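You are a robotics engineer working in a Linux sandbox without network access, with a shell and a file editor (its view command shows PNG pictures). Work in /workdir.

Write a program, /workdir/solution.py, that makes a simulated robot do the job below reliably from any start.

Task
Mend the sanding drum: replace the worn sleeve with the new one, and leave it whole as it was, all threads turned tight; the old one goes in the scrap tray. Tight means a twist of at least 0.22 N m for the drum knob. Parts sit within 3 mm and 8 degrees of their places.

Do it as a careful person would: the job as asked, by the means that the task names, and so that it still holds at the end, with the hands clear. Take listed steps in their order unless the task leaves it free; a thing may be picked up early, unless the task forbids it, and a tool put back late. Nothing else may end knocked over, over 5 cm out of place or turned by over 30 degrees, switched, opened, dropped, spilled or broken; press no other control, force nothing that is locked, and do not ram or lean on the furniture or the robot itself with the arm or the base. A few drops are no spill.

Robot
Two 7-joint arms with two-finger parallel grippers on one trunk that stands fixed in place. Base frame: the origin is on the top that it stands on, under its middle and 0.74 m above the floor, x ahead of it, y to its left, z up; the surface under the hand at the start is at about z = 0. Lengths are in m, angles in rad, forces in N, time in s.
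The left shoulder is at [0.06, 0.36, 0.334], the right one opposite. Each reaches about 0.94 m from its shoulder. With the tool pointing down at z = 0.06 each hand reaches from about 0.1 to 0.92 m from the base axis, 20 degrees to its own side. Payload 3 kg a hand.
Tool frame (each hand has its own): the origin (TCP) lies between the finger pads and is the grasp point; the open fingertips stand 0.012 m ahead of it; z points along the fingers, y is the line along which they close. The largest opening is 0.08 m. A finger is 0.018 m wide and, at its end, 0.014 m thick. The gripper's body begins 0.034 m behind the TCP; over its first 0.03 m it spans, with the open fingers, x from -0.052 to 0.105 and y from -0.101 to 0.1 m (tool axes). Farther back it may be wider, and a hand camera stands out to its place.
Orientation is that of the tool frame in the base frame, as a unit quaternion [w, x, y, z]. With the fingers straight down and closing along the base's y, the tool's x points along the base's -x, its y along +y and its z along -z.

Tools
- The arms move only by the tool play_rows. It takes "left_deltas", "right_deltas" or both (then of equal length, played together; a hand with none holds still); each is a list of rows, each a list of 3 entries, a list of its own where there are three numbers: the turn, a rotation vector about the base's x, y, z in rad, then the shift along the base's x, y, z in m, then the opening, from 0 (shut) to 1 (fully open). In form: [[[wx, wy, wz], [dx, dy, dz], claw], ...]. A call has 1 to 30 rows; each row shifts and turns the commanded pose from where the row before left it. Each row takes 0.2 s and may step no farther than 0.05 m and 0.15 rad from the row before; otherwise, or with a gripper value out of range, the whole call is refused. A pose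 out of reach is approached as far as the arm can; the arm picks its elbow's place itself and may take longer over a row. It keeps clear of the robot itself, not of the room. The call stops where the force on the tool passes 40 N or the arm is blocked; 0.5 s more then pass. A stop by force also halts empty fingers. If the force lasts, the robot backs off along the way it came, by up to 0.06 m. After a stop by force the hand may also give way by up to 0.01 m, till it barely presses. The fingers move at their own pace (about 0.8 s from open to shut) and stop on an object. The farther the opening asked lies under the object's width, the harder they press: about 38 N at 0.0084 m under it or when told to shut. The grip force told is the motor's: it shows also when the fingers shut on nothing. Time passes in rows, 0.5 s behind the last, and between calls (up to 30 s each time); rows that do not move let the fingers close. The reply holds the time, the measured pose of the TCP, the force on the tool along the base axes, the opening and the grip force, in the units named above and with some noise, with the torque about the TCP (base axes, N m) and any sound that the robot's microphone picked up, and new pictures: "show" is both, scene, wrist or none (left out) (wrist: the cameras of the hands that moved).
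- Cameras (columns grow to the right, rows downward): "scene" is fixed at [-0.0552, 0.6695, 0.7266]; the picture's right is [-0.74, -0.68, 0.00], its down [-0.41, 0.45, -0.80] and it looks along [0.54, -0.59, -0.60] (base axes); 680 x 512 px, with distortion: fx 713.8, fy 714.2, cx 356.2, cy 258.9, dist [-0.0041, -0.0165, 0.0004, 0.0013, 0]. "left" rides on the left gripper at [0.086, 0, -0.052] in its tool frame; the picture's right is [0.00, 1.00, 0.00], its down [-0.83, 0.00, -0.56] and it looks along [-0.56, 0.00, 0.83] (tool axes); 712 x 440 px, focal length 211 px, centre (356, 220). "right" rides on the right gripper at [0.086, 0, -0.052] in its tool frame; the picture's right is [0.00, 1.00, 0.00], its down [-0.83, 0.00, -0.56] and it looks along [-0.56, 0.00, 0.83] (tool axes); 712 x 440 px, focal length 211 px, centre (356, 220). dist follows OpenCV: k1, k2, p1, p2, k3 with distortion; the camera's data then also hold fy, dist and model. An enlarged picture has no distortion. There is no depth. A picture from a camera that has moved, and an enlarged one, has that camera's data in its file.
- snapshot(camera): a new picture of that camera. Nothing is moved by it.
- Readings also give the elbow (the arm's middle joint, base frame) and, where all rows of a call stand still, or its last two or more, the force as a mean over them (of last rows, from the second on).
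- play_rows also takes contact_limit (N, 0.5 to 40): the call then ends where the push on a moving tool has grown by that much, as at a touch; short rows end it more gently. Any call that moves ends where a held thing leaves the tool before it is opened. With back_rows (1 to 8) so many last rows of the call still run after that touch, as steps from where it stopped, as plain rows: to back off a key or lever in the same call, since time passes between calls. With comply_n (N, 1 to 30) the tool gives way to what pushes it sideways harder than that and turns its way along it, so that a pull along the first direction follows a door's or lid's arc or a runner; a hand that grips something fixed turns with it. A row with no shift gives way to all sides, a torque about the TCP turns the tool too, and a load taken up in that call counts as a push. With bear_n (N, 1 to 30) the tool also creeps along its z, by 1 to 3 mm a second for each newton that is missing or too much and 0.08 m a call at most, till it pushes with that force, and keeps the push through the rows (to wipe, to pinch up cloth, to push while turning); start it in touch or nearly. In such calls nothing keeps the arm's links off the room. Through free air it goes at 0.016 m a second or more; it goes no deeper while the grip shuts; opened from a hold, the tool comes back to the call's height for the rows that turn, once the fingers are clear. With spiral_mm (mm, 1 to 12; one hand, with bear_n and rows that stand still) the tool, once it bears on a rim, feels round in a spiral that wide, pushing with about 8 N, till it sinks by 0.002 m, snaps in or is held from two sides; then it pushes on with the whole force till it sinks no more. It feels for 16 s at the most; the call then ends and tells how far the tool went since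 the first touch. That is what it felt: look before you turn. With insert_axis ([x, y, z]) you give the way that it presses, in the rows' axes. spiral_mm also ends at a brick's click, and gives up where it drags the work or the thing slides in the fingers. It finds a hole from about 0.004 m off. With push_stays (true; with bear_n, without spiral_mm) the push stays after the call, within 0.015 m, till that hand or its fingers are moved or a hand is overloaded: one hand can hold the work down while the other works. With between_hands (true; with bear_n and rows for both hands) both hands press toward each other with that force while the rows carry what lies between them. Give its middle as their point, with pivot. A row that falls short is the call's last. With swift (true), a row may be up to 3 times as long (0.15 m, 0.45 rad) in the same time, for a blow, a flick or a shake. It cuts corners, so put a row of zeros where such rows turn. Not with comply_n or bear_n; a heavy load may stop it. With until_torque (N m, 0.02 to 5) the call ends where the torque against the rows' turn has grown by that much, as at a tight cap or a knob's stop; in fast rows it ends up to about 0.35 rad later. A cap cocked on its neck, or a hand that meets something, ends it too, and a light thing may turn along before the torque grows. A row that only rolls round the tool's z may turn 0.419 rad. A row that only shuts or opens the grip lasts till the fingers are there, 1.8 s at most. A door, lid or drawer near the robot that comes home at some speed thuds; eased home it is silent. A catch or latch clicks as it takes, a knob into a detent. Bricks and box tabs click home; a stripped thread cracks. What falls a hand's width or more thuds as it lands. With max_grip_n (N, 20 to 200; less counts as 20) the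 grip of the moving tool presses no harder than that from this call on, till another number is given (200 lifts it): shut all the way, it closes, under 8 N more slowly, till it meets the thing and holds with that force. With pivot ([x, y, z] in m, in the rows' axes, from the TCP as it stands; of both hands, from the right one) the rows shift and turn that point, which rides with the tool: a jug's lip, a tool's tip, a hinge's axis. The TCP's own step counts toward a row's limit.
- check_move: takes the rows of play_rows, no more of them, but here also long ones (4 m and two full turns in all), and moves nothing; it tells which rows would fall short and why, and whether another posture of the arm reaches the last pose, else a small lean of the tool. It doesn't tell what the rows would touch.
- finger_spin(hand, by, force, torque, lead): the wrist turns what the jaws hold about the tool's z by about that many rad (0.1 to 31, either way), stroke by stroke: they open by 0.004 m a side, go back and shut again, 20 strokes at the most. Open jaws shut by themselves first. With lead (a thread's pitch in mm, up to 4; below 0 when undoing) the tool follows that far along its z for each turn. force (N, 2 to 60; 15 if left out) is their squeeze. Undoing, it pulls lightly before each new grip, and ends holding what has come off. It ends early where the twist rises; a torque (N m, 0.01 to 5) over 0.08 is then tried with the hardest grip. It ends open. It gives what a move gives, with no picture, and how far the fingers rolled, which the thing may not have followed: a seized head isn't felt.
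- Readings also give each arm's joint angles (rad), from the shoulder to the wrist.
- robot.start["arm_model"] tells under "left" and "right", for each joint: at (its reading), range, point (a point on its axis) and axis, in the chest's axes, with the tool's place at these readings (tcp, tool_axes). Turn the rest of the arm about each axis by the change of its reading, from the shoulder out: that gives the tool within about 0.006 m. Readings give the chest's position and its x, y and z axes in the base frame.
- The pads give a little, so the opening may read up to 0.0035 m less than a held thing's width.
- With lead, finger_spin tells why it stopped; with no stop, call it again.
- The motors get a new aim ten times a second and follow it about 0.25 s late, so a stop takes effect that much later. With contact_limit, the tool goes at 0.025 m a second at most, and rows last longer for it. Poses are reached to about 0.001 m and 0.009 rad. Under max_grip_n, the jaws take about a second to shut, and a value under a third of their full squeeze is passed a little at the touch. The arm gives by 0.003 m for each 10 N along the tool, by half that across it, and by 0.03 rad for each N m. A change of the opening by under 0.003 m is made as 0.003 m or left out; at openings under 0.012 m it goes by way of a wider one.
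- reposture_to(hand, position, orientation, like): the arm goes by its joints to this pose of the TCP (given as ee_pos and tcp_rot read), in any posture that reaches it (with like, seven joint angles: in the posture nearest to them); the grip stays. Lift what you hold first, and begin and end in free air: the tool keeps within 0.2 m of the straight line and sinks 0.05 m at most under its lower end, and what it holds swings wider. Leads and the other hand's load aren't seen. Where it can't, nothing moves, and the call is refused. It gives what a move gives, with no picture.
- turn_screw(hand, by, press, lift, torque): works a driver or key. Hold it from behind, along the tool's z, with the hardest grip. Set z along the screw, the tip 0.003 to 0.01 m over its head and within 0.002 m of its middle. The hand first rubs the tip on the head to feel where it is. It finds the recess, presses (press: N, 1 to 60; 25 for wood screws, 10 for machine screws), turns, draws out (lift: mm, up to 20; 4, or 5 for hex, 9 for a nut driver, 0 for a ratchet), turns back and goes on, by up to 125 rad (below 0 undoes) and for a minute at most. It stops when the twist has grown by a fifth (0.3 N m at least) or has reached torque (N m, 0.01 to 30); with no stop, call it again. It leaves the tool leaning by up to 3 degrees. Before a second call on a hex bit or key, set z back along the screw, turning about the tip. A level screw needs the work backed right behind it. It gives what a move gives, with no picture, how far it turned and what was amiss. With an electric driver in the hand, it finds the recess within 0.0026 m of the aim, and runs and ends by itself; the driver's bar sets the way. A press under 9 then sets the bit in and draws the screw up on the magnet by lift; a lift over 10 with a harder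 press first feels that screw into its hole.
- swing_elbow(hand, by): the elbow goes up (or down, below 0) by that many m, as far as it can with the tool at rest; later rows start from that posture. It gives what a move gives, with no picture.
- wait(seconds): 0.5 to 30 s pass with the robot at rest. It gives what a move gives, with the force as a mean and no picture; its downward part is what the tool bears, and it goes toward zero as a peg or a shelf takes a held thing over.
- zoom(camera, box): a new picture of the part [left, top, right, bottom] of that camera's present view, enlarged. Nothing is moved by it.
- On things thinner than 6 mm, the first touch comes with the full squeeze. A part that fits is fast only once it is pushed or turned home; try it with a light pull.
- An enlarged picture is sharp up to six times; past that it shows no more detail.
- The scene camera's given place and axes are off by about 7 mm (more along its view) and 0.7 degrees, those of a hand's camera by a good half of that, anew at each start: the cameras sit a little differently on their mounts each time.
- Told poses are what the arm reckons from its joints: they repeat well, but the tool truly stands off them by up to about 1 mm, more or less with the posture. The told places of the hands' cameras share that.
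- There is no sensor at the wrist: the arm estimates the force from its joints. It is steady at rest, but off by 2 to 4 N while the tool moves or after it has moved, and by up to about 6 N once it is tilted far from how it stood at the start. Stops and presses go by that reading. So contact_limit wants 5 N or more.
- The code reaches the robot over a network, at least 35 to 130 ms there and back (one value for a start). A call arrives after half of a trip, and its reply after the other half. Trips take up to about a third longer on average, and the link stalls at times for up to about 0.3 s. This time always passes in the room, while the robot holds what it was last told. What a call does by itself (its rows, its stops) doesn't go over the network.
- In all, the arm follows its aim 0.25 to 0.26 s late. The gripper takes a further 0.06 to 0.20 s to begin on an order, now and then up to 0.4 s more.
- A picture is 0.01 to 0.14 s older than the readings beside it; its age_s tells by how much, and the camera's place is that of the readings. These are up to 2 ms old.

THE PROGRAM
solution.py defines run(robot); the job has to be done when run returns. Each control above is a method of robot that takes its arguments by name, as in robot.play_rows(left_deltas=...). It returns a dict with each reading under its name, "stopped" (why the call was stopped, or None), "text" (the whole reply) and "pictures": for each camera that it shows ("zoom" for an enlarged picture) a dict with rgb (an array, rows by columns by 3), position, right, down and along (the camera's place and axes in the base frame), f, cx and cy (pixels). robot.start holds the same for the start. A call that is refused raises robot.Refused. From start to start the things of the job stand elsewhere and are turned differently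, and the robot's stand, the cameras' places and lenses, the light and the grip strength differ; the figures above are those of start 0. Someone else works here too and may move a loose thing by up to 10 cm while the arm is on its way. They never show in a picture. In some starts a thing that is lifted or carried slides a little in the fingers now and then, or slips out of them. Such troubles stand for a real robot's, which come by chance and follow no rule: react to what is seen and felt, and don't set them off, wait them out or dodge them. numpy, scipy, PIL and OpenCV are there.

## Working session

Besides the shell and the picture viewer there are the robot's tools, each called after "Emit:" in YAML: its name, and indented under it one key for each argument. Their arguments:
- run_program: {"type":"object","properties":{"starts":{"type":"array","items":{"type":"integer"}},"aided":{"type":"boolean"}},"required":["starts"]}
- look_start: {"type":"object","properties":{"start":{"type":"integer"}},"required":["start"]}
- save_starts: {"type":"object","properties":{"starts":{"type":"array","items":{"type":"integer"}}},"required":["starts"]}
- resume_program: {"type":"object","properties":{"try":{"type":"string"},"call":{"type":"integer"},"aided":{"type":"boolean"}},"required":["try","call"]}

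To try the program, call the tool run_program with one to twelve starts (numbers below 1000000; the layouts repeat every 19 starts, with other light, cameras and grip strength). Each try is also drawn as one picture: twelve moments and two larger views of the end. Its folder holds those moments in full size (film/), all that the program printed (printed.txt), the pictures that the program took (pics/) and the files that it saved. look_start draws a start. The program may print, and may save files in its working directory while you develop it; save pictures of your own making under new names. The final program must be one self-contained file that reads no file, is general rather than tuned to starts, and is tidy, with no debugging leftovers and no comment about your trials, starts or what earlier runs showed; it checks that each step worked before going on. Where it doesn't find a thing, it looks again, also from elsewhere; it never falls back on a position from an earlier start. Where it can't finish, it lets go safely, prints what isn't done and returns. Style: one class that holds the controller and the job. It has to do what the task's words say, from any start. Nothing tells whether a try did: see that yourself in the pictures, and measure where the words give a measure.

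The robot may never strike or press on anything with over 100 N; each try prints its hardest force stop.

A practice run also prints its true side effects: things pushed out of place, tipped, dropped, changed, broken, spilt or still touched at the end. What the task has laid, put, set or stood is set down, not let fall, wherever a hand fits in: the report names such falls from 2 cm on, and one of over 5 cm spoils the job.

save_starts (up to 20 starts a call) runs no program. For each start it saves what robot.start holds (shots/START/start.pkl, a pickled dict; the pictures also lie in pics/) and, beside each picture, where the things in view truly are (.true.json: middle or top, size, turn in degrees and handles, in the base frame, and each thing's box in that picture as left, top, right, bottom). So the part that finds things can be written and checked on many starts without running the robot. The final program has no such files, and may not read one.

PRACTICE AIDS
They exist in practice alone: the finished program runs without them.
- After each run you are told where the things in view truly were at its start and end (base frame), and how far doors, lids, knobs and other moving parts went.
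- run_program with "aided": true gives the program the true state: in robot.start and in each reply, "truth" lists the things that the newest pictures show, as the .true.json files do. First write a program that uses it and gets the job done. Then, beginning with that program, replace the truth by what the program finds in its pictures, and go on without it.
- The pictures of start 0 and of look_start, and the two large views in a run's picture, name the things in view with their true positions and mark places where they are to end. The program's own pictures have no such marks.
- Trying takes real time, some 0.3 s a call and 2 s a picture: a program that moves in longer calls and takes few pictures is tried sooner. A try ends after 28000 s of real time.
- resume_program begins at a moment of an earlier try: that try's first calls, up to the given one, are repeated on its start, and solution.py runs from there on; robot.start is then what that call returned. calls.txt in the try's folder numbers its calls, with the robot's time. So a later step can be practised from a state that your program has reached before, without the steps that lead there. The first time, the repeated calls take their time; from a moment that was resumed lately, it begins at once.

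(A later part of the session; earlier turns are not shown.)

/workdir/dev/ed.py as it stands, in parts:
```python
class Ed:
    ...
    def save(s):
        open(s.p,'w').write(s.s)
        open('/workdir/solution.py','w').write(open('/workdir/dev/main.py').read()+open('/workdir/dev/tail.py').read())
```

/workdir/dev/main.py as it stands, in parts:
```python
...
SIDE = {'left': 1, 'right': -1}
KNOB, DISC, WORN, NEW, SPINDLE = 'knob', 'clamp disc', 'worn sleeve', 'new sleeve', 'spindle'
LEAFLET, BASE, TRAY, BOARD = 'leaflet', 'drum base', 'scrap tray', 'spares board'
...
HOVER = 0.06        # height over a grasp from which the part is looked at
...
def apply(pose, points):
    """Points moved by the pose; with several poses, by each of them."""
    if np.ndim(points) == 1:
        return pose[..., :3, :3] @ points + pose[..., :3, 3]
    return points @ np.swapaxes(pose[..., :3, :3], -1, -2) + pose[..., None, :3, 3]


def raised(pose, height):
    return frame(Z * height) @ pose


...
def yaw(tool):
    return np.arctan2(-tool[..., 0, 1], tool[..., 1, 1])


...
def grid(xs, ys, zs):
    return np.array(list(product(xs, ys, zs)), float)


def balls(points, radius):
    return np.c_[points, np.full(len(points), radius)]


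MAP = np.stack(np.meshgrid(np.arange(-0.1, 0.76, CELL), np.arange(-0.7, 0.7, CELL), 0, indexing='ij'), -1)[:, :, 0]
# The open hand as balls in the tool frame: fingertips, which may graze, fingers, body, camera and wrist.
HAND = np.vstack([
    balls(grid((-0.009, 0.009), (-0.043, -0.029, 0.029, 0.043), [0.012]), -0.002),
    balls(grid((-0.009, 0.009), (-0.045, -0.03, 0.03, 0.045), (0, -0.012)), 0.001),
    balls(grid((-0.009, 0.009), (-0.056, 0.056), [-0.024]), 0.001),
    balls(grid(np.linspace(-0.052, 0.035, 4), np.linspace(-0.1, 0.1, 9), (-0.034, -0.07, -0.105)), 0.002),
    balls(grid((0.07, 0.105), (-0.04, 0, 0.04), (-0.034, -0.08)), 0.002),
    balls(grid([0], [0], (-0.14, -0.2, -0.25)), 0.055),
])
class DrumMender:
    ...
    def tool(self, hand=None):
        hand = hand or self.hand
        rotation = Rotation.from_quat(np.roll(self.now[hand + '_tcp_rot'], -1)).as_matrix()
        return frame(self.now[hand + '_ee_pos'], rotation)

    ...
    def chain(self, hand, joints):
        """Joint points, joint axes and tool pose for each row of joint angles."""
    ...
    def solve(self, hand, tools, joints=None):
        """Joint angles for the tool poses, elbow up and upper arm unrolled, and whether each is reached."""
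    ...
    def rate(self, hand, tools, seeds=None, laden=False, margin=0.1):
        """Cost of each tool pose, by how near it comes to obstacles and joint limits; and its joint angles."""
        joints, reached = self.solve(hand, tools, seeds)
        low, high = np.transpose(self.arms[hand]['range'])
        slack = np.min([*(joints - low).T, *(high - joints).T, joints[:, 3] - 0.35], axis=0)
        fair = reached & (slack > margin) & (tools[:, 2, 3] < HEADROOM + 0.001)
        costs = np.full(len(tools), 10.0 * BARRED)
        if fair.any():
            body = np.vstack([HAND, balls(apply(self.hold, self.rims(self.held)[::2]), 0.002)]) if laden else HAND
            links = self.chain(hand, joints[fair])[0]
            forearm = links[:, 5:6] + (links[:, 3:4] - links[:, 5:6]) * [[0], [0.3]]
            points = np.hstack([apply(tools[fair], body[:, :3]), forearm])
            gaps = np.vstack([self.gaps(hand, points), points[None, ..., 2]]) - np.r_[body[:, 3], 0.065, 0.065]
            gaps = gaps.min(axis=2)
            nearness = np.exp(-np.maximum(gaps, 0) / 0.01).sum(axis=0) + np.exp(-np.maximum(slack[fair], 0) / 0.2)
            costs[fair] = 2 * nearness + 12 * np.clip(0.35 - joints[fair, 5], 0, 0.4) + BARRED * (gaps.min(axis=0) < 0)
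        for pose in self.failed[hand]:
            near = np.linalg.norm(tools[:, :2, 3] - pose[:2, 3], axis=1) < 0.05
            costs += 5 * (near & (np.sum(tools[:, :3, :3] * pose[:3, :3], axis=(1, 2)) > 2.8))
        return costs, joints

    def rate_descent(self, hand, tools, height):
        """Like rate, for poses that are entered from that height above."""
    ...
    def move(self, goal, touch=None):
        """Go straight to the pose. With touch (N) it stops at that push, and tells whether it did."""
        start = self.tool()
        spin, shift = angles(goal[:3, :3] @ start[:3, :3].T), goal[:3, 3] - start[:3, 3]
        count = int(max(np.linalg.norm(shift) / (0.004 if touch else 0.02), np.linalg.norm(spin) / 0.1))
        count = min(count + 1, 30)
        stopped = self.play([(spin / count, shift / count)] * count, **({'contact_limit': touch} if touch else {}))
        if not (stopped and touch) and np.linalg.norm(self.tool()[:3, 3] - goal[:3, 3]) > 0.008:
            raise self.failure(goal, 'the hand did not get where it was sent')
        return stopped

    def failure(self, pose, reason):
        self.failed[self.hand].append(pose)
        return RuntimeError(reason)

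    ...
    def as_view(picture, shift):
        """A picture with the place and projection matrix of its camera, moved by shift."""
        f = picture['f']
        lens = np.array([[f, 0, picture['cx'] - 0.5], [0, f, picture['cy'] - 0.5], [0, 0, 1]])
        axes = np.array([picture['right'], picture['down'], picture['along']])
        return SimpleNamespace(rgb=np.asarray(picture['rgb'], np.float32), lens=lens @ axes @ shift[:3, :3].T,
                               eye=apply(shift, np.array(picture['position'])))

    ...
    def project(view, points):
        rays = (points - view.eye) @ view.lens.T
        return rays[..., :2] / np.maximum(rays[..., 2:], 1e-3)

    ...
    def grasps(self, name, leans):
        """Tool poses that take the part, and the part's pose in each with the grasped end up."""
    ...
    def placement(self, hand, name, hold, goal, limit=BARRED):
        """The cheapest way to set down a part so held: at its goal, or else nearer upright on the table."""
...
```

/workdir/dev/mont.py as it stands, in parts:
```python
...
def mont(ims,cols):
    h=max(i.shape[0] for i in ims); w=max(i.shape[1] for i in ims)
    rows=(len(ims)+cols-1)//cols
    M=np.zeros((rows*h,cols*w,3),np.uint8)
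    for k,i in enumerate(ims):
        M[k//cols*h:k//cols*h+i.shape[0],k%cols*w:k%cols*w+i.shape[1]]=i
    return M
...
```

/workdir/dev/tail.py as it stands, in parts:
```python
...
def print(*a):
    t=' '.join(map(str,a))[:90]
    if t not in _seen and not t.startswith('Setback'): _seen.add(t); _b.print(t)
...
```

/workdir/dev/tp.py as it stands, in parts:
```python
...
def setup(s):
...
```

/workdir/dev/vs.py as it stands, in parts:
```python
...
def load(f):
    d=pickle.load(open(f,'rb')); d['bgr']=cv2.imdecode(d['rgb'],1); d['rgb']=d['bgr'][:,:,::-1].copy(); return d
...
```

```bash
cd /workdir && sed -n 247,315p runs/040_start3052/log.txt | cut -c1-250 | sed "s/'stops so far[^']*', //"; ls runs/040_start3052 | tr '\n' ' ' | cut -c1-300
```

```text
450 STEP bring ('new sleeve', 'drum') real 429
450 TAKE new sleeve left [0.368 0.073 0.026] lean 0.25 yaw 2.5
453   c play_r l  [0.3308, -0.2284, 0.1325] w 0.058 F [-0.1, -1.2, -1.5] q [1.1, 0.55, 0.04, 1.83, -0.04, 0.76, -1.58] 
454   c play_r l  [0.3308, -0.2285, 0.1732] w 0.058 F [-0.1, -1.9, -1.4] q [1.09, 0.48, 0.06, 1.82, -0.04, 0.84, -1.58] 
456   c repost l  [0.3588, -0.0741, 0.1732] w 0.058 F [-0.7, -1.4, -2.2] q [0.95, 0.19, 0.05, 2.27, -0.26, 0.73, -2.04] 
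458   c repost l  [0.3677, 0.073, 0.173] w 0.058 F [0.5, -2.0, -0.5] q [0.81, -0.07, -0.01, 2.62, -0.4, 0.67, -2.65] 
459   c play_r l  [0.3681, 0.072, 0.087] w 0.058 F [-0.3, -1.9, -0.7] q [0.8, 0.18, -0.02, 2.59, -0.56, 0.47, -2.5] 
459 sight 41 new sleeve  1 0.87  ([0.3414, 0.0908, 0.0218], 90.0) d [-1.9 -0.4  0.5] 
460   c play_r l  [0.3665, 0.0722, 0.0866] w 0.058 F [0.3, -2.0, -0.8] q [0.8, 0.18, -0.03, 2.6, -0.58, 0.46, -2.48] 
464   c play_r l {'contact_limit': 7} [0.3668, 0.0721, 0.0261] w 0.058 F [1.0, -2.7, 0.6] q [0.83, 0.38, -0.09, 2.54, -0.73, 0.33, -2.34] 
465   c play_r l {'contact_limit': 7} [0.3656, 0.0719, 0.0276] w 0.058 F [1.0, -2.8, 0.1] q [0.83, 0.37, -0.09, 2.54, -0.73, 0.33, -2.33] 
466   c play_r l {'contact_limit': 7} [0.3668, 0.0721, 0.0262] w 0.058 F [0.8, -3.1, -0.1] q [0.82, 0.38, -0.08, 2.54, -0.71, 0.34, -2.35] 
466   c play_r l {'contact_limit': 7} [0.3657, 0.073, 0.0274] w 0.058 F [0.3, -2.9, -0.4] q [0.83, 0.37, -0.09, 2.55, -0.73, 0.33, -2.33] 
467   c play_r l {'contact_limit': 7} [0.3664, 0.0722, 0.0264] w 0.058 F [0.1, -2.6, -0.2] q [0.83, 0.37, -0.09, 2.54, -0.73, 0.33, -2.33] 
467   settled [ 0.2 -0.   0.4] [1. 4. 4.] False
467 sight 42 new sleeve  1 0.87  ([0.3415, 0.0909, 0.0218], 90.1) d [0.1 0.1 0. ] 
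467   settled [0.1 0.1 0.4] [1. 3. 2.] False
469   c play_r l {'max_grip_n': 20} [0.3663, 0.0721, 0.0265] w 0.0411 F [0.3, -2.7, -0.2] q [0.83, 0.37, -0.09, 2.54, -0.73, 0.33, -2.33] 
472   c play_r l  [0.3659, 0.072, 0.2003] w 0.0411 F [0.2, -1.8, -2.0] q [0.77, -0.14, 0.05, 2.6, -0.36, 0.75, -2.7] 
474   c repost l  [0.369, 0.1014, 0.1997] w 0.0411 F [-0.4, -2.0, 2.0] q [0.87, -0.0, 0.11, 2.49, -0.78, 1.18, -1.63] 
477   c repost l  [0.3905, 0.0668, 0.1998] w 0.0411 F [0.3, -1.4, 1.0] q [1.11, 0.3, 0.06, 2.33, -1.15, 1.59, -0.47] 
478   c play_r l  [0.3908, 0.0681, 0.1095] w 0.0411 F [1.3, -2.9, 3.7] q [1.13, 0.53, 0.02, 2.26, -1.16, 1.51, -0.33] ['stopped in row 5 (left hand): the force on the tool passed its limit at 40 N (the readings
478 sight 43 new sleeve held 1 0.90  ([0.3908, 0.0682, 0.077], 12.0) d [ 0.7  2.2 -1.1] 
480   c play_r l  [0.3908, 0.0654, 0.1057] w 0.0411 F [2.9, 0.4, 5.6] q [1.13, 0.53, 0.02, 2.26, -1.17, 1.49, -0.35] ['stops so far: 1, the hardest at 40 N']
480   c play_r l  [0.3908, 0.0658, 0.1059] w 0.0411 F [2.9, 4.2, 14.8] q [1.12, 0.53, 0.02, 2.26, -1.16, 1.49, -0.35] ['stops so far: 1, the hardest at 40 N']
481   c play_r l  [0.3909, 0.0653, 0.1052] w 0.0411 F [5.4, 5.4, 19.8] q [1.12, 0.53, 0.03, 2.26, -1.17, 1.49, -0.35] ['stops so far: 1, the hardest at 40 N']
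482   c play_r l  [0.3908, 0.0659, 0.105] w 0.0411 F [7.8, 8.3, 24.1] q [1.12, 0.53, 0.03, 2.26, -1.16, 1.49, -0.35] ['stops so far: 1, the hardest at 40 N']
483   c play_r l  [0.391, 0.0656, 0.106] w 0.0411 F [10.5, 9.9, 33.1] q [1.12, 0.53, 0.03, 2.26, -1.17, 1.49, -0.35] ['stops so far: 1, the hardest at 40 N']
483   settled [2.3 0.3 0.6] [ -5. -19.  13.] False
483 LOWER new sleeve table [0.3903 0.0655 0.0736] hold [-31.8   0.1   6.7] [ 1.   -0.01  0.  ]
484   c play_r l {'contact_limit': 6} [0.391, 0.0648, 0.1042] w 0.0411 F [2.6, -3.7, 0.8] q [1.11, 0.53, 0.03, 2.26, -1.16, 1.48, -0.36] ['stopped in row 3 (left hand): the force on the tool passed its limit at
484 lowered short 30.4
484 SETBACK RuntimeError('the new sleeve did not come to rest on the table') 0
486   c play_r l  [0.3903, 0.0657, 0.1993] w 0.0411 F [0.4, -1.5, 1.0] q [1.11, 0.28, 0.05, 2.34, -1.14, 1.56, -0.51] ['stops so far: 2, the hardest at 43 N']
487   c play_r l  [0.3899, 0.0045, 0.1999] w 0.0411 F [0.4, -1.7, -1.4] q [1.14, 0.27, 0.08, 2.39, -1.44, 1.44, -0.5] ['stops so far: 2, the hardest at 43 N']
489   c play_r l  [0.391, 0.005, 0.1109] w 0.0411 F [0.9, -2.0, -1.1] q [1.14, 0.51, 0.08, 2.3, -1.48, 1.44, -0.34] ['stopped in row 5 (left hand): the force on the tool passed its limit at 40 N (the readings a
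489 sight 44 new sleeve held 1 0.90  ([0.391, 0.0054, 0.0785], 11.4) d [-0.4  0.   0. ] 
490   c play_r l  [0.39, 0.0049, 0.1064] w 0.0411 F [3.7, -3.6, 6.5] q [1.13, 0.51, 0.08, 2.3, -1.48, 1.42, -0.36] ['stops so far: 3, the hardest at 43 N']
491   c play_r l  [0.3907, 0.0033, 0.1072] w 0.0411 F [0.6, -2.0, -0.5] q [1.14, 0.52, 0.08, 2.3, -1.48, 1.42, -0.35] ['stopped in row 1 (left hand): the force on the tool passed its limit at 40 N (the readings
491   settled [ 3.3  1.6 -0.5] [ -3. -19.  14.] True
491 LOWER new sleeve table [0.39   0.0039 0.0748] hold [-31.8  -0.    6.4] [ 1.   -0.01  0.01]
492   c play_r l {'contact_limit': 6} [0.3915, 0.0035, 0.1061] w 0.0411 F [1.4, -3.9, 0.5] q [1.13, 0.52, 0.08, 2.3, -1.48, 1.42, -0.35] ['stopped in row 2 (left hand): the force on the tool changed by as much 
492 lowered short 32.3
492 SETBACK RuntimeError('the new sleeve did not come to rest on the table') 1
495   c play_r l  [0.3911, 0.0044, 0.2001] w 0.0411 F [1.1, -1.2, -2.0] q [1.12, 0.26, 0.1, 2.39, -1.44, 1.43, -0.52] ['stops so far: 4, the hardest at 43 N']
496   c repost l  [0.3338, 0.1739, 0.2004] w 0.0411 F [0.0, -4.1, 3.6] q [1.01, 0.12, 0.07, 2.52, -0.84, 1.6, -0.49] ['stops so far: 4, the hardest at 43 N']
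498   c repost l  [0.2272, 0.2477, 0.1996] w 0.0411 F [-0.1, -4.6, 3.7] q [0.9, 0.08, 0.0, 2.59, -0.29, 1.75, -0.34] ['stops so far: 4, the hardest at 43 N']
499   c repost l  [0.1442, 0.2238, 0.2] w 0.0411 F [-0.7, -6.1, 1.3] q [0.77, 0.08, -0.09, 2.66, 0.24, 1.79, -0.16] ['stops so far: 4, the hardest at 43 N']
501   c repost l  [0.1423, 0.1511, 0.2] w 0.0411 F [-2.6, -5.4, -2.0] q [0.42, 0.08, 0.04, 2.76, 0.77, 1.72, 0.0] ['stops so far: 4, the hardest at 43 N']
502   c repost l  [0.2183, 0.1084, 0.1996] w 0.0411 F [-2.4, -6.3, -5.5] q [0.31, 0.09, -0.04, 2.83, 1.22, 1.65, 0.1] ['stops so far: 4, the hardest at 43 N']
504   c repost l  [0.3293, 0.1315, 0.1998] w 0.0411 F [-2.6, -4.4, -8.0] q [0.21, 0.04, -0.13, 2.9, 1.67, 1.57, 0.18] ['stops so far: 4, the hardest at 43 N']
505   c play_r l  [0.3297, 0.1313, 0.0998] w 0.0411 F [-1.6, -2.4, -8.2] q [0.19, 0.49, -0.1, 2.73, 1.68, 1.64, -0.08] ['stops so far: 4, the hardest at 43 N']
505 sight 45 new sleeve held 1 0.90  ([0.3299, 0.1245, 0.0679], 0.1) d [-0.2 -0.2 -0.1] 
505   settled [-0.1  0.1  0.6] [0. 2. 0.] False
505 LOWER new sleeve table [0.3299 0.1245 0.0679] hold [-31.9   0.2   6.5] [ 1.   -0.01  0.01]
508   c play_r l {'contact_limit': 6} [0.3299, 0.1314, 0.0689] w 0.0411 F [-2.4, -4.1, -7.9] q [0.18, 0.61, -0.09, 2.66, 1.68, 1.64, -0.14] ['stopped in row 10 (left hand): the force on the tool changed by as m
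508 lowered short -1.0
509   c play_r l  [0.3299, 0.1314, 0.0689] w 0.0581 F [-2.3, -4.1, -7.9] q [0.18, 0.61, -0.09, 2.66, 1.68, 1.64, -0.14] ['stops so far: 4, the hardest at 43 N']
511   c play_r l  [0.3291, 0.1316, 0.1292] w 0.0581 F [-3.5, -3.0, -7.9] q [0.18, 0.36, -0.1, 2.79, 1.67, 1.61, -0.01] ['stops so far: 4, the hardest at 43 N']
511 sight 46 new sleeve  1 0.75  ([0.3302, 0.1257, 0.0383], 0.3) d [0.1 1.  1.3] 
511 TAKE new sleeve right [0.33  0.126 0.069] lean 0.0 yaw -2.33
514   c play_r l  [0.3288, 0.1319, 0.1999] w 0.0581 F [-2.2, -4.1, -8.6] q [0.18, 0.04, -0.1, 2.91, 1.67, 1.56, 0.18] ['stops so far: 4, the hardest at 43 N']
516   c repost l  [0.3392, 0.2174, 0.2149] w 0.0581 F [-2.0, -2.5, -7.9] q [-0.08, -0.13, -0.09, 2.87, 1.24, 1.47, 0.06] ['stops so far: 4, the hardest at 43 N']
517   c repost l  [0.3264, 0.3237, 0.23] w 0.0581 F [-2.0, -2.8, -6.7] q [-0.35, -0.4, -0.06, 2.88, 0.82, 1.38, -0.03] ['stops so far: 4, the hardest at 43 N']
518   c repost l  [0.3011, 0.464, 0.2453] w 0.0581 F [-1.6, -2.4, -4.5] q [-0.65, -0.59, -0.02, 2.86, 0.4, 1.25, -0.22] ['stops so far: 4, the hardest at 43 N']
520   c repost l  [0.2501, 0.6399, 0.2593] w 0.0581 F [-0.9, -3.1, -1.7] q [-0.95, -0.56, -0.03, 2.82, -0.02, 0.89, -0.44] ['stops so far: 4, the hardest at 43 N']
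521   c play_r l  [0.2499, 0.6397, 0.261] w 0.0581 F [-1.1, -2.9, -1.4] q [-0.95, -0.57, -0.02, 2.82, -0.02, 0.89, -0.44] ['stops so far: 4, the hardest at 43 N']
522   c play_r r  [0.2499, -0.6399, 0.2605] w 0.0581 F [1.3, -0.8, -1.0] q [-0.96, -0.56, -0.02, 2.82, -0.01, 0.89, -2.01] ['stops so far: 4, the hardest at 43 N']
523   c repost r  [0.3349, -0.5576, 0.2589] w 0.0581 F [0.5, -0.3, -0.3] q [-0.61, -0.56, -0.01, 2.82, -0.01, 0.89, -2.17] ['stops so far: 4, the hardest at 43 N']
calls.txt film film.png log.txt pics printed.txt s001.jpg s002.jpg s003.jpg s004.jpg s005.jpg s006.jpg s007.jpg s008.jpg s009.jpg s010.jpg s011.jpg s012.jpg s013.jpg s014.jpg s015.jpg s016.jpg s017.jpg s018.jpg s019.jpg s019.pkl s020.jpg s020.pkl s021.jpg s021.pkl s022.jpg s023.jpg s024.jpg s025.jpg
```

View /workdir/runs/040_start3052/film.png

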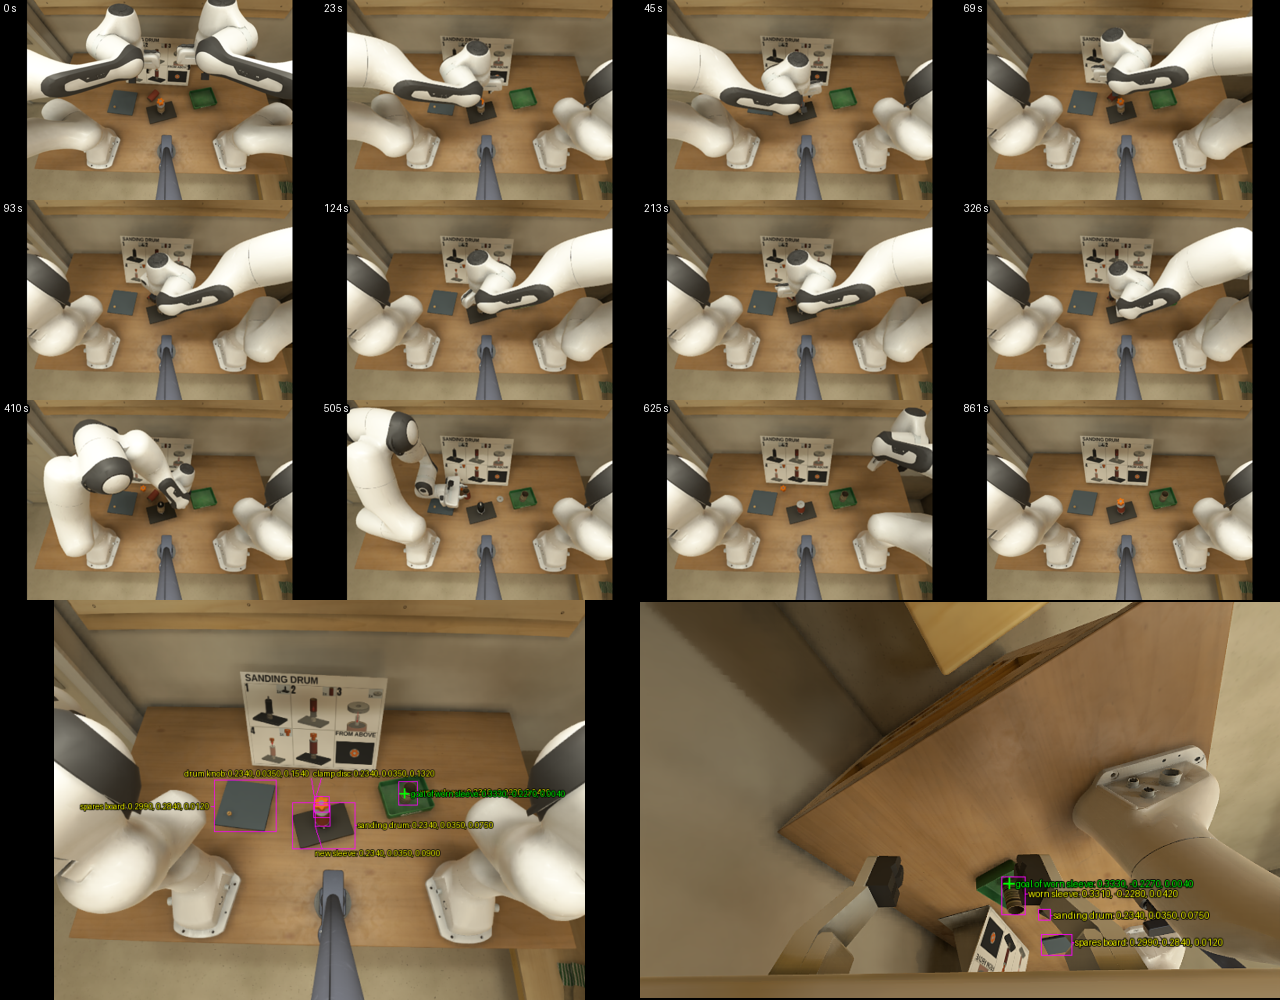

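```bash
cd /workdir && cat dev/tp.py | head -30; python3 - <<'EOF'
import sys; sys.path.insert(0,'dev'); from tp import *
st=pickle.load(open('runs/040_start3052/state0.pkl','rb'))
m=setup(12); m.__dict__.update({k:v for k,v in st.items() if k!='now'}); m.now.update(st['now'])
np.set_printoptions(precision=3,suppress=True,linewidth=150)
print({k:v[:3,3] for k,v in m.parts.items()}); print({k:(v[:3,3],round(float(yaw(v)),2)) for k,v in m.fixtures.items()})
for q in ([1.11,0.53,0.03,2.26,-1.16,1.48,-0.36],[1.13,0.52,0.08,2.3,-1.48,1.42,-0.35],[0.18,0.61,-0.09,2.66,1.68,1.64,-0.14]):
    P,A,T=m.chain('left',np.array([q])); print('pts',P[0,3:]); print('axes',A[0,3:]); print('tool',T[0,:3,3],'x',T[0,:3,0],'z',T[0,:3,2])
EOF
```

```text
import sys; sys.path.insert(0,'dev'); from tf import *; from lay import layout
def setup(s):
    m=mender(); T=layout(s); T2=layout(s+1007 if s<13 else s+988)
    for k in T2: T.setdefault(k,T2[k])
    for n,tn in {BASE:'sanding drum',TRAY:'scrap tray',BOARD:'spares board',LEAFLET:'leaflet'}.items():
        if tn not in T: continue
        t=T[tn]; y=np.radians(t['yaw']); c=np.array(t['centre'])*[1,1,0]
        if n==LEAFLET: c=c+turn(Z*y)@[0,-0.077,0]; y+=np.pi
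        m.fixtures[n]=frame(c,turn(Z*y))
    for n in (KNOB,DISC,WORN,SPINDLE): m.parts[n]=raised(m.fixtures[BASE],PARTS[n].seat)
    m.now['left_ee_pos']=[0.25,0.64,0.26]; m.now['right_ee_pos']=[0.25,-0.64,0.26]
    t=T['new sleeve']; m.parts[NEW]=frame(t['centre'],turn(Z*np.radians(t['yaw']))@turn(X*np.radians(t['tilt'])))
    return m
def desc(m,name,goal):
    t0=time.time()
    try: h,g=m.plan_carry(name,goal)
    except RuntimeError as e: return 'NONE'
    P=m.parts[name]; hold=np.linalg.inv(g)@P
    if name!=KNOB and hold[2,3]<0: hold=hold@frame(0*Z,DOWN)
    del m.parts[name]; w=m.placement(h,name,hold,goal); m.parts[name]=P; T=w.pose@np.linalg.inv(hold)
    return f"{h[0]} {np.pi-tilt(g):.1f}>{np.pi-tilt(T):.1f} {w.place[:5]} lie{tilt(w.pose):.1f} c{w.cost:.0f} {time.time()-t0:.0f}s"+(f" {w.pose[:2,3].round(2)}" if w.place==TABLE else '')
if __name__=='__main__':
  for s in range(19):
    m=setup(s); o=f'{s:2d} '+''.join(m.plan_spin(w)[0][0] for w in (-1,1))
    del m.parts[KNOB]; o+=' | '+desc(m,DISC,TABLE); del m.parts[DISC]
    o+=' | '+(desc(m,WORN,TRAY) if TRAY in m.fixtures else ''); del m.parts[WORN]; o+=' | '+desc(m,NEW,DRUM); print(o,flush=True)
{'spindle': array([0.234, 0.035, 0.1  ]), 'knob': array([0.391, 0.157, 0.019]), 'clamp disc': array([ 0.33 , -0.083,  0.005]), 'worn sleeve': array([ 0.332, -0.228,  0.042])}
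{'leaflet': (array([0.456, 0.068, 0.   ]), 1.57), 'drum base': (array([0.232, 0.036, 0.   ]), 1.92), 'scrap tray': (array([ 0.332, -0.228,  0.   ]), 1.83), 'spares board': (array([0.3  , 0.288, 0.   ]), 1.48)}
pts [[ 0.16   0.152  0.565]
 [ 0.244 -0.04   0.233]
 [ 0.244 -0.04   0.233]
 [ 0.323  0.     0.127]]
axes [[ 0.907  0.421 -0.015]
 [-0.132  0.318  0.939]
 [ 0.729 -0.61   0.31 ]
 [-0.681 -0.693  0.236]]
tool [0.391 0.07  0.103] x [0.19  0.143 0.971] z [ 0.681  0.693 -0.236]
pts [[ 0.152  0.15   0.567]
 [ 0.212 -0.041  0.23 ]
 [ 0.212 -0.041  0.23 ]
 [ 0.303 -0.032  0.126]]
axes [[ 0.931  0.363 -0.04 ]
 [-0.08   0.309  0.948]
 [ 0.439 -0.843  0.312]
 [-0.897 -0.389  0.21 ]]
tool [0.392 0.007 0.105] x [0.202 0.061 0.977] z [ 0.897  0.389 -0.21 ]
pts [[0.306 0.323 0.546]
 [0.341 0.339 0.155]
 [0.341 0.339 0.155]
 [0.332 0.232 0.068]]
axes [[ 0.106  0.993  0.051]
 [ 0.12  -0.064  0.991]
 [-0.993 -0.01   0.12 ]
 [-0.011  1.    -0.004]]
tool [0.333 0.132 0.069] x [-0.02   0.004  1.   ] z [ 0.011 -1.     0.004]
```

```bash
cd /workdir && ls runs/040_start3052/film runs/040_start3052/pics | head -40 | tr '\n' ' '; cat runs/040_start3052/pics/000_scene.json | head -c 700; echo; grep -n "^4[3-6] \|^9[2-4] \|^50[45] " runs/040_start3052/log.txt | cut -c1-170
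```

```text
runs/040_start3052/film: 00_0s.png 01_23s.png 02_45s.png 03_69s.png 04_93s.png 05_124s.png 06_213s.png 07_326s.png 08_410s.png 09_505s.png 10_625s.png 11_861s.png  runs/040_start3052/pics: 000_left.json 000_left.png 000_right.json 000_right.png 000_scene.json 000_scene.png 011_left.json 011_left.png 015_left.json 015_left.png 018_left.json 018_left.png 022_left.json 022_left.png 025_zoom.json 025_zoom.png 026_zoom.json 026_zoom.png 029_zoom.json 029_zoom.png 034_zoom.json 034_zoom.png 039_zoom.json 039_zoom.png 042_zoom.json {"position": [-0.0969, 0.0008, 0.8827], "right": [0.0141, -0.9999, 0.0], "down": [-0.912, -0.0128, -0.4101], "along": [0.41, 0.0058, -0.9121], "f": 386.3, "cx": 356.2, "cy": 258.9, "fy": 386.4, "dist": [-0.0041, -0.0165, 0.0004, 0.0013, 0], "model": "radial", "age_s": 0.021}
38:44   c repost l  [0.2339, 0.0358, 0.2173] w 0.0801 F [-0.3, -1.6, -0.1] q [1.04, -0.37, 0.04, 2.79, 0.02, 0.72, 1.29] 
39:45   c play_r l  [0.2351, 0.0356, 0.2188] w 0.0801 F [-0.4, -1.8, -0.3] q [1.03, -0.36, 0.04, 2.78, 0.02, 0.73, 1.28] 
40:45 sight 8 knob  1 0.83  ([0.2351, 0.0355, 0.1589], 0.4) d [ 0.7 -0.4 -1. ] 
41:45 sight 9 knob  1 0.84  ([0.2348, 0.0353, 0.1542], 0.5) d [ 0.4 -0.6 -5.7] 
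42:45 cal left [-0.3  0.5  4.9] [ 7.8  2.7 -4.1]
43:45 STEP survey ('right',) real 56
79:93   c play_r r  [0.2305, 0.0361, 0.2184] w 0.0801 F [-0.3, -1.1, -0.9] q [1.18, -0.17, -0.02, 2.59, 0.01, 0.72, -1.3] 
80:93 sight 17 knob  1 0.86  ([0.2406, 0.0338, 0.1554], 1.3) d [10.  -1.5 -0.1] 
81:93 sight 18 knob  1 0.85  ([0.2362, 0.0359, 0.1549], 1.2) d [ 5.6  0.6 -0.6] 
82:93 cal right [-5.   0.5  0.6] [-9.5  0.4  5.5]
83:93 STEP find ('new sleeve',) real 112
297:504   c repost l  [0.3293, 0.1315, 0.1998] w 0.0411 F [-2.6, -4.4, -8.0] q [0.21, 0.04, -0.13, 2.9, 1.67, 1.57, 0.18] ['stops so far: 4, the hardest at 43 N']
298:505   c play_r l  [0.3297, 0.1313, 0.0998] w 0.0411 F [-1.6, -2.4, -8.2] q [0.19, 0.49, -0.1, 2.73, 1.68, 1.64, -0.08] ['stops so far: 4, the hardest at 43 N']
299:505 sight 45 new sleeve held 1 0.90  ([0.3299, 0.1245, 0.0679], 0.1) d [-0.2 -0.2 -0.1] 
300:505   settled [-0.1  0.1  0.6] [0. 2. 0.] False
301:505 LOWER new sleeve table [0.3299 0.1245 0.0679] hold [-31.9   0.2   6.5] [ 1.   -0.01  0.01]
```

```bash
cd /workdir && cat > dev/ov.py <<'EOF'
import sys,json; sys.path.insert(0,'dev'); from tp import *; from mont import mont
m=setup(12); c=json.load(open('runs/040_start3052/pics/000_scene.json')); c['rgb']=np.zeros((2,2,3)); v=m.as_view(c,np.eye(4)); ims=[]
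for f,h,q in (('02_45s','left',[1.03,-0.36,0.04,2.78,0.02,0.73,1.28]),('04_93s','right',[1.18,-0.17,-0.02,2.59,0.01,0.72,-1.3]),('09_505s','left',[0.19,0.49,-0.1,2.73,1.68,1.64,-0.08]),('00_0s','left',[-0.075,-0.443,0.007,2.517,0.003,1.068,-0.072])):
    im=cv2.imread(f'runs/040_start3052/film/{f}.png'); k=680/im.shape[1]; im=cv2.resize(im,None,fx=2*k,fy=2*k,interpolation=cv2.INTER_CUBIC)
    P,A,T=m.chain(h,np.array([q])); P,A,T=P[0],A[0],T[0]
    def ball(p,r,col):
        u=m.project(v,p)*2; d=(p-v.eye)@np.array(c['along']); cv2.circle(im,tuple(u.astype(int).tolist()),int(2*c['f']*r/d),col,1)
    ball(P[5],0.065,(0,0,255)); ball(P[5]+0.3*(P[3]-P[5]),0.065,(0,0,255))
    ball(P[5]+0.07*A[5],0.05,(0,200,0)); ball(P[5]-0.07*A[5],0.05,(255,0,0))
    for b in HAND[-3:]: ball(apply(T,b[:3]),b[3],(0,0,255))
    ball(apply(T,np.array([0,0.06,-0.13])),0.035,(0,200,0)); ball(apply(T,np.array([0,-0.06,-0.13])),0.035,(255,0,0))
    u=(m.project(v,P[5])*2).astype(int); x0=max(0,u[0]-300); y0=max(0,u[1]-200); ims.append(im[y0:y0+440,x0:x0+600])
    print(f,A[5].round(2),P[5].round(3))
cv2.imwrite('/tmp/m.png',mont(ims,2))
EOF
python3 dev/ov.py
```

```text
02_45s [0.87 0.5  0.  ] [0.195 0.113 0.425]
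04_93s [-0.91  0.41  0.01] [ 0.197 -0.045  0.426]
09_505s [-1.   -0.01  0.07] [0.333 0.339 0.186]
00_0s [-0.07  1.    0.  ] [0.375 0.381 0.542]
```

View /tmp/m.png

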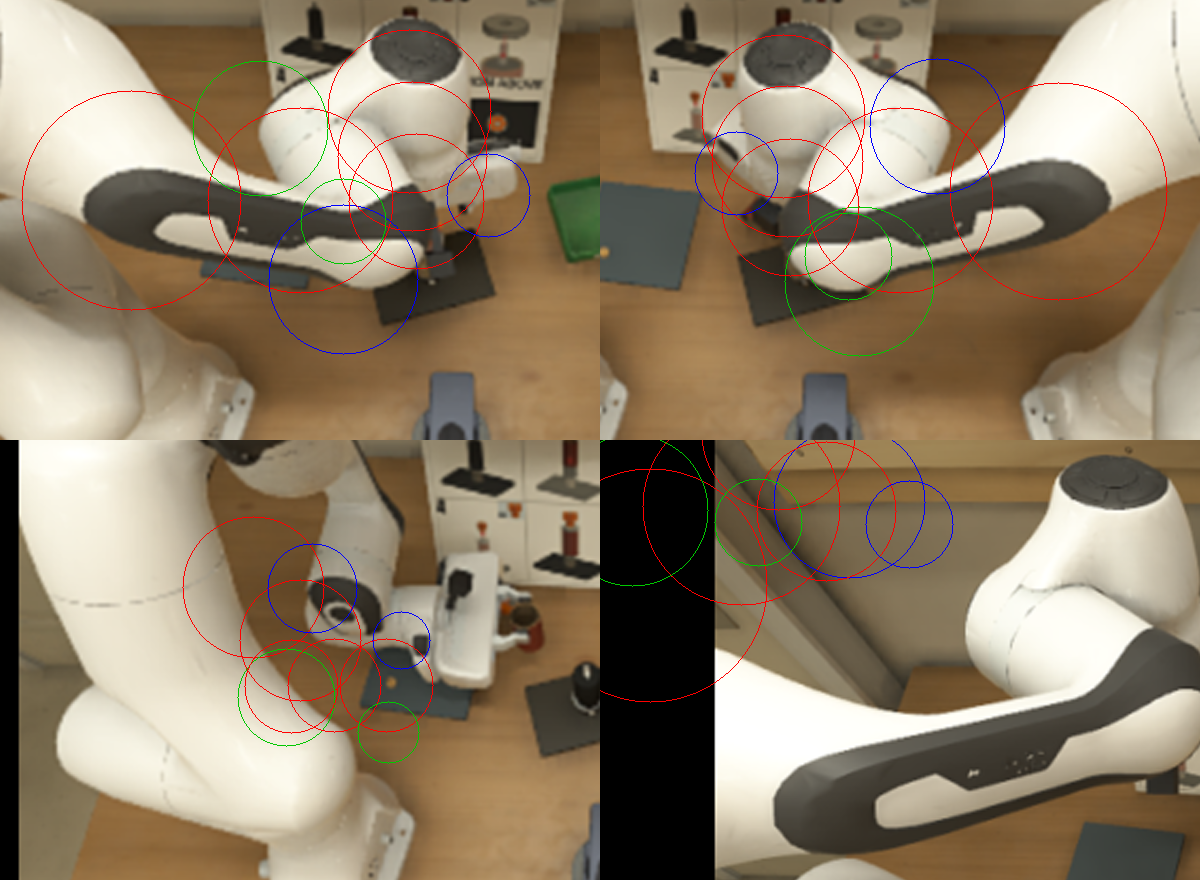

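```bash
cd /workdir && cat runs/0[23]*/log.txt runs/04*/log.txt | grep "c play_r . *\[" | grep -o "stopped[^]]*" | sed 's/row [0-9]*//; s/(left hand)//; s/(right hand)//; s/[0-9.]\+/N/g' | cut -c1-100 | sort | uniq -c | sort -rn
python3 dev/tp.py > /tmp/before.txt
python3 - <<'EOF'
import sys; sys.path.insert(0,'dev'); from ed import Ed
e=Ed('dev/main.py')
e.rep('''fingers, body, camera and wrist.''','''fingers, body, camera, collar and wrist.''')
e.rep('''    balls(grid([0], [0], (-0.14, -0.2, -0.25)), 0.055),''','''    balls(grid([0], (-0.065, 0.065), [-0.135]), 0.032),
    balls(grid([0], [0], (-0.14, -0.2, -0.25)), 0.055),''')
e.rep('''            links = self.chain(hand, joints[fair])[0]
            forearm = links[:, 5:6] + (links[:, 3:4] - links[:, 5:6]) * [[0], [0.3]]
            points = np.hstack([apply(tools[fair], body[:, :3]), forearm])
            gaps = np.vstack([self.gaps(hand, points), points[None, ..., 2]]) - np.r_[body[:, 3], 0.065, 0.065]
''','''            links, axes, _ = self.chain(hand, joints[fair])
            elbow, wrist = links[:, 3], links[:, 5]
            forearm = np.stack([wrist - 0.06 * SIDE[hand] * axes[:, 5], wrist, 0.7 * wrist + 0.3 * elbow], 1)
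            points = np.hstack([apply(tools[fair], body[:, :3]), forearm])
            gaps = np.vstack([self.gaps(hand, points), points[None, ..., 2]]) - np.r_[body[:, 3], 0.05, 0.065, 0.065]
''')
e.rep('''        if not (stopped and touch) and np.linalg.norm(self.tool()[:3, 3] - goal[:3, 3]) > 0.008:
            raise self.failure(goal, 'the hand did not get where it was sent')
''','''        if stopped and not touch:
            raise self.failure(goal, 'the hand met something on its way')
        if not stopped and np.linalg.norm(self.tool()[:3, 3] - goal[:3, 3]) > 0.008:
            raise self.failure(goal, 'the hand did not get where it was sent')
''')
e.save()
EOF
awk 'length>120' dev/main.py; python3 dev/tp.py > /tmp/after.txt; diff <(sed 's/ [0-9]*s//g' /tmp/before.txt) <(sed 's/ [0-9]*s//g' /tmp/after.txt)
```

```text
     99 stopped in  : the torque grew by the amount asked; the commanded pose is now the measured one'
     28 stopped in  : the held thing left the tool; the commanded pose is now the measured one'
      3 stopped in  : the force on the tool passed its limit at N N (the readings are from after the '
      1 stopped in  : the force on the tool passed its limit at N N (the readings are from after the'
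2c2
<  1 rr | r 0.0>0.0 table lie0.0 c5 [0.39 0.1 ] | l 0.0>0.0crap lie0.0 c1 | r 0.0>0.0 drum lie0.0 c2
---
>  1 rr | r 0.0>0.0 table lie0.0 c5 [0.39 0.1 ] | l 0.0>0.0crap lie0.0 c2 | r 0.0>0.0 drum lie0.0 c2
7,9c7,9
<  6 ll | l 0.0>0.0 table lie0.0 c3 [ 0.39 -0.16] | l 0.0>0.0crap lie0.0 c1 | l 0.4>1.2 table lie0.0 c14 [0.42 0.05]
<  7 rr | l 0.0>0.0 table lie0.0 c3 [ 0.36 -0.12] | l 0.0>0.0crap lie0.0 c2 | r 0.0>0.0 drum lie0.0 c2
<  8 rr | l 0.0>0.0 table lie0.0 c4 [ 0.45 -0.05] | l 0.0>0.0crap lie0.0 c1 | r 0.0>0.0 drum lie0.0 c2
---
>  6 ll | l 0.0>0.0 table lie0.0 c3 [ 0.39 -0.16] | l 0.0>0.0crap lie0.0 c2 | l 0.4>1.2 table lie0.0 c14 [0.42 0.05]
>  7 rr | l 0.0>0.0 table lie0.0 c3 [ 0.36 -0.12] | l 0.5>0.5crap lie0.0 c2 | r 0.0>0.0 drum lie0.0 c2
>  8 rr | l 0.0>0.0 table lie0.0 c4 [ 0.45 -0.11] | l 0.0>0.0crap lie0.0 c1 | r 0.0>0.0 drum lie0.0 c2
11,13c11,13
< 10 rr | l 0.0>0.0 table lie0.0 c4 [ 0.39 -0.14] | l 0.0>0.0crap lie0.0 c1 | r 0.0>0.0 drum lie0.0 c2
< 11 rr | r 0.0>0.0 table lie0.0 c5 [0.27 0.07] | l 0.0>0.0crap lie0.0 c1 | r 0.7>0.9 table lie0.0 c13 [0.18 0.01]
< 12 rr | l 0.0>0.0 table lie0.0 c6 [ 0.33 -0.09] | l 0.0>0.0crap lie0.0 c1 | r 0.2>1.4 table lie0.2 c18 [0.33 0.09]
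---
> 10 rr | l 0.0>0.0 table lie0.0 c4 [ 0.39 -0.14] | l 0.0>0.0crap lie0.0 c2 | r 0.0>0.0 drum lie0.0 c2
> 11 rr | r 0.0>0.0 table lie0.0 c5 [0.27 0.07] | l 0.4>0.4crap lie0.0 c2 | r 0.7>0.9 table lie0.0 c13 [0.18 0.01]
> 12 rr | l 0.0>0.0 table lie0.0 c6 [ 0.33 -0.09] | l 0.0>0.0crap lie0.0 c1 | r 0.2>1.4 table lie0.2 c18 [0.36 0.06]
```

```bash
cd /workdir && python3 - <<'EOF'
import sys; sys.path.insert(0,'dev'); from tp import *
np.set_printoptions(precision=3,suppress=True,linewidth=170)
for s in (7,11,1):
    m=setup(s); del m.parts[KNOB], m.parts[DISC]; print(s,m.fixtures[BASE][:2,3],m.fixtures[TRAY][:2,3])
    tools,holds=m.grasps(WORN,[0])
    for h in SIDE:
        c,q=m.rate_descent(h,tools,HOVER+0.04); i=c.argmin(); print(h,c.min().round(2),q[i])
        w=m.placement(h,WORN,holds[i],TRAY); print('  place',w.place,round(w.cost,2))
        for dz in (0,0.1):
            T=raised(tools[i:i+1],dz); q1,_=m.solve(h,T); P,A,_=m.chain(h,q1); k=P[0,5]-0.06*SIDE[h]*A[0,5]; print('   knuckle',k,(m.gaps(h,k[None])[:,0]-0.05)[:7], 'wrist',(m.gaps(h,P[0,5][None])[:,0]-0.065)[:7])
EOF
```

```text
7 [0.274 0.002] [ 0.266 -0.315]
left 3.12 [ 1.032  0.05   0.     2.675  0.     0.417 -2.529]
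  place scrap tray 5.17
   knuckle [0.177 0.047 0.328] [0.173 0.261 0.196 0.088 0.218 0.27  0.355] wrist [0.152 0.292 0.212 0.132 0.249 0.252 0.361]
   knuckle [0.177 0.047 0.428] [0.173 0.261 0.288 0.088 0.218 0.369 0.433] wrist [0.152 0.292 0.296 0.132 0.249 0.351 0.435]
right 3.1 [ 1.037  0.058  0.     2.664 -0.     0.42   0.147]
  place table 11.86
   knuckle [ 0.178 -0.043  0.328] [0.258 0.176 0.195 0.088 0.215 0.507 0.266] wrist [0.289 0.156 0.212 0.131 0.246 0.519 0.251]
   knuckle [ 0.178 -0.043  0.428] [0.258 0.176 0.287 0.088 0.215 0.507 0.366] wrist [0.289 0.156 0.296 0.131 0.246 0.519 0.351]
11 [ 0.369 -0.077] [ 0.296 -0.313]
left 2.84 [ 0.955  0.307  0.     2.278 -0.     0.557  0.99 ]
  place scrap tray 3.17
   knuckle [ 0.269 -0.04   0.328] [0.289 0.22  0.247 0.177 0.177 0.266 0.296] wrist [0.27  0.262 0.265 0.208 0.219 0.251 0.306]
   knuckle [ 0.269 -0.04   0.428] [0.289 0.221 0.327 0.177 0.177 0.366 0.384] wrist [0.27  0.262 0.338 0.208 0.219 0.351 0.389]
right 3.11 [ 0.742  0.054  0.     2.669 -0.     0.419  0.445]
  place table 11.51
   knuckle [ 0.264 -0.092  0.328] [0.334 0.174 0.252 0.184 0.291 0.552 0.269] wrist [0.376 0.154 0.277 0.223 0.333 0.583 0.252]
   knuckle [ 0.264 -0.092  0.428] [0.334 0.175 0.331 0.184 0.291 0.552 0.368] wrist [0.376 0.154 0.348 0.223 0.333 0.583 0.352]
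1 [ 0.311 -0.015] [ 0.299 -0.303]
left 2.98 [0.981 0.125 0.    2.565 0.    0.452 0.963]
  place scrap tray 2.47
   knuckle [0.212 0.025 0.328] [0.206 0.252 0.211 0.119 0.209 0.268 0.329] wrist [0.186 0.287 0.23  0.158 0.244 0.251 0.332]
   knuckle [0.212 0.025 0.428] [0.206 0.252 0.299 0.119 0.209 0.367 0.411] wrist [0.186 0.287 0.31  0.158 0.244 0.351 0.411]
right 3.07 [ 0.942  0.071  0.     2.644 -0.     0.426  0.959]
  place table 12.55
   knuckle [ 0.211 -0.051  0.328] [0.276 0.182 0.213 0.122 0.233 0.512 0.27 ] wrist [0.312 0.162 0.233 0.163 0.269 0.531 0.251]
   knuckle [ 0.211 -0.051  0.428] [0.276 0.182 0.3   0.122 0.233 0.512 0.369] wrist [0.312 0.162 0.312 0.163 0.269 0.531 0.351]
```

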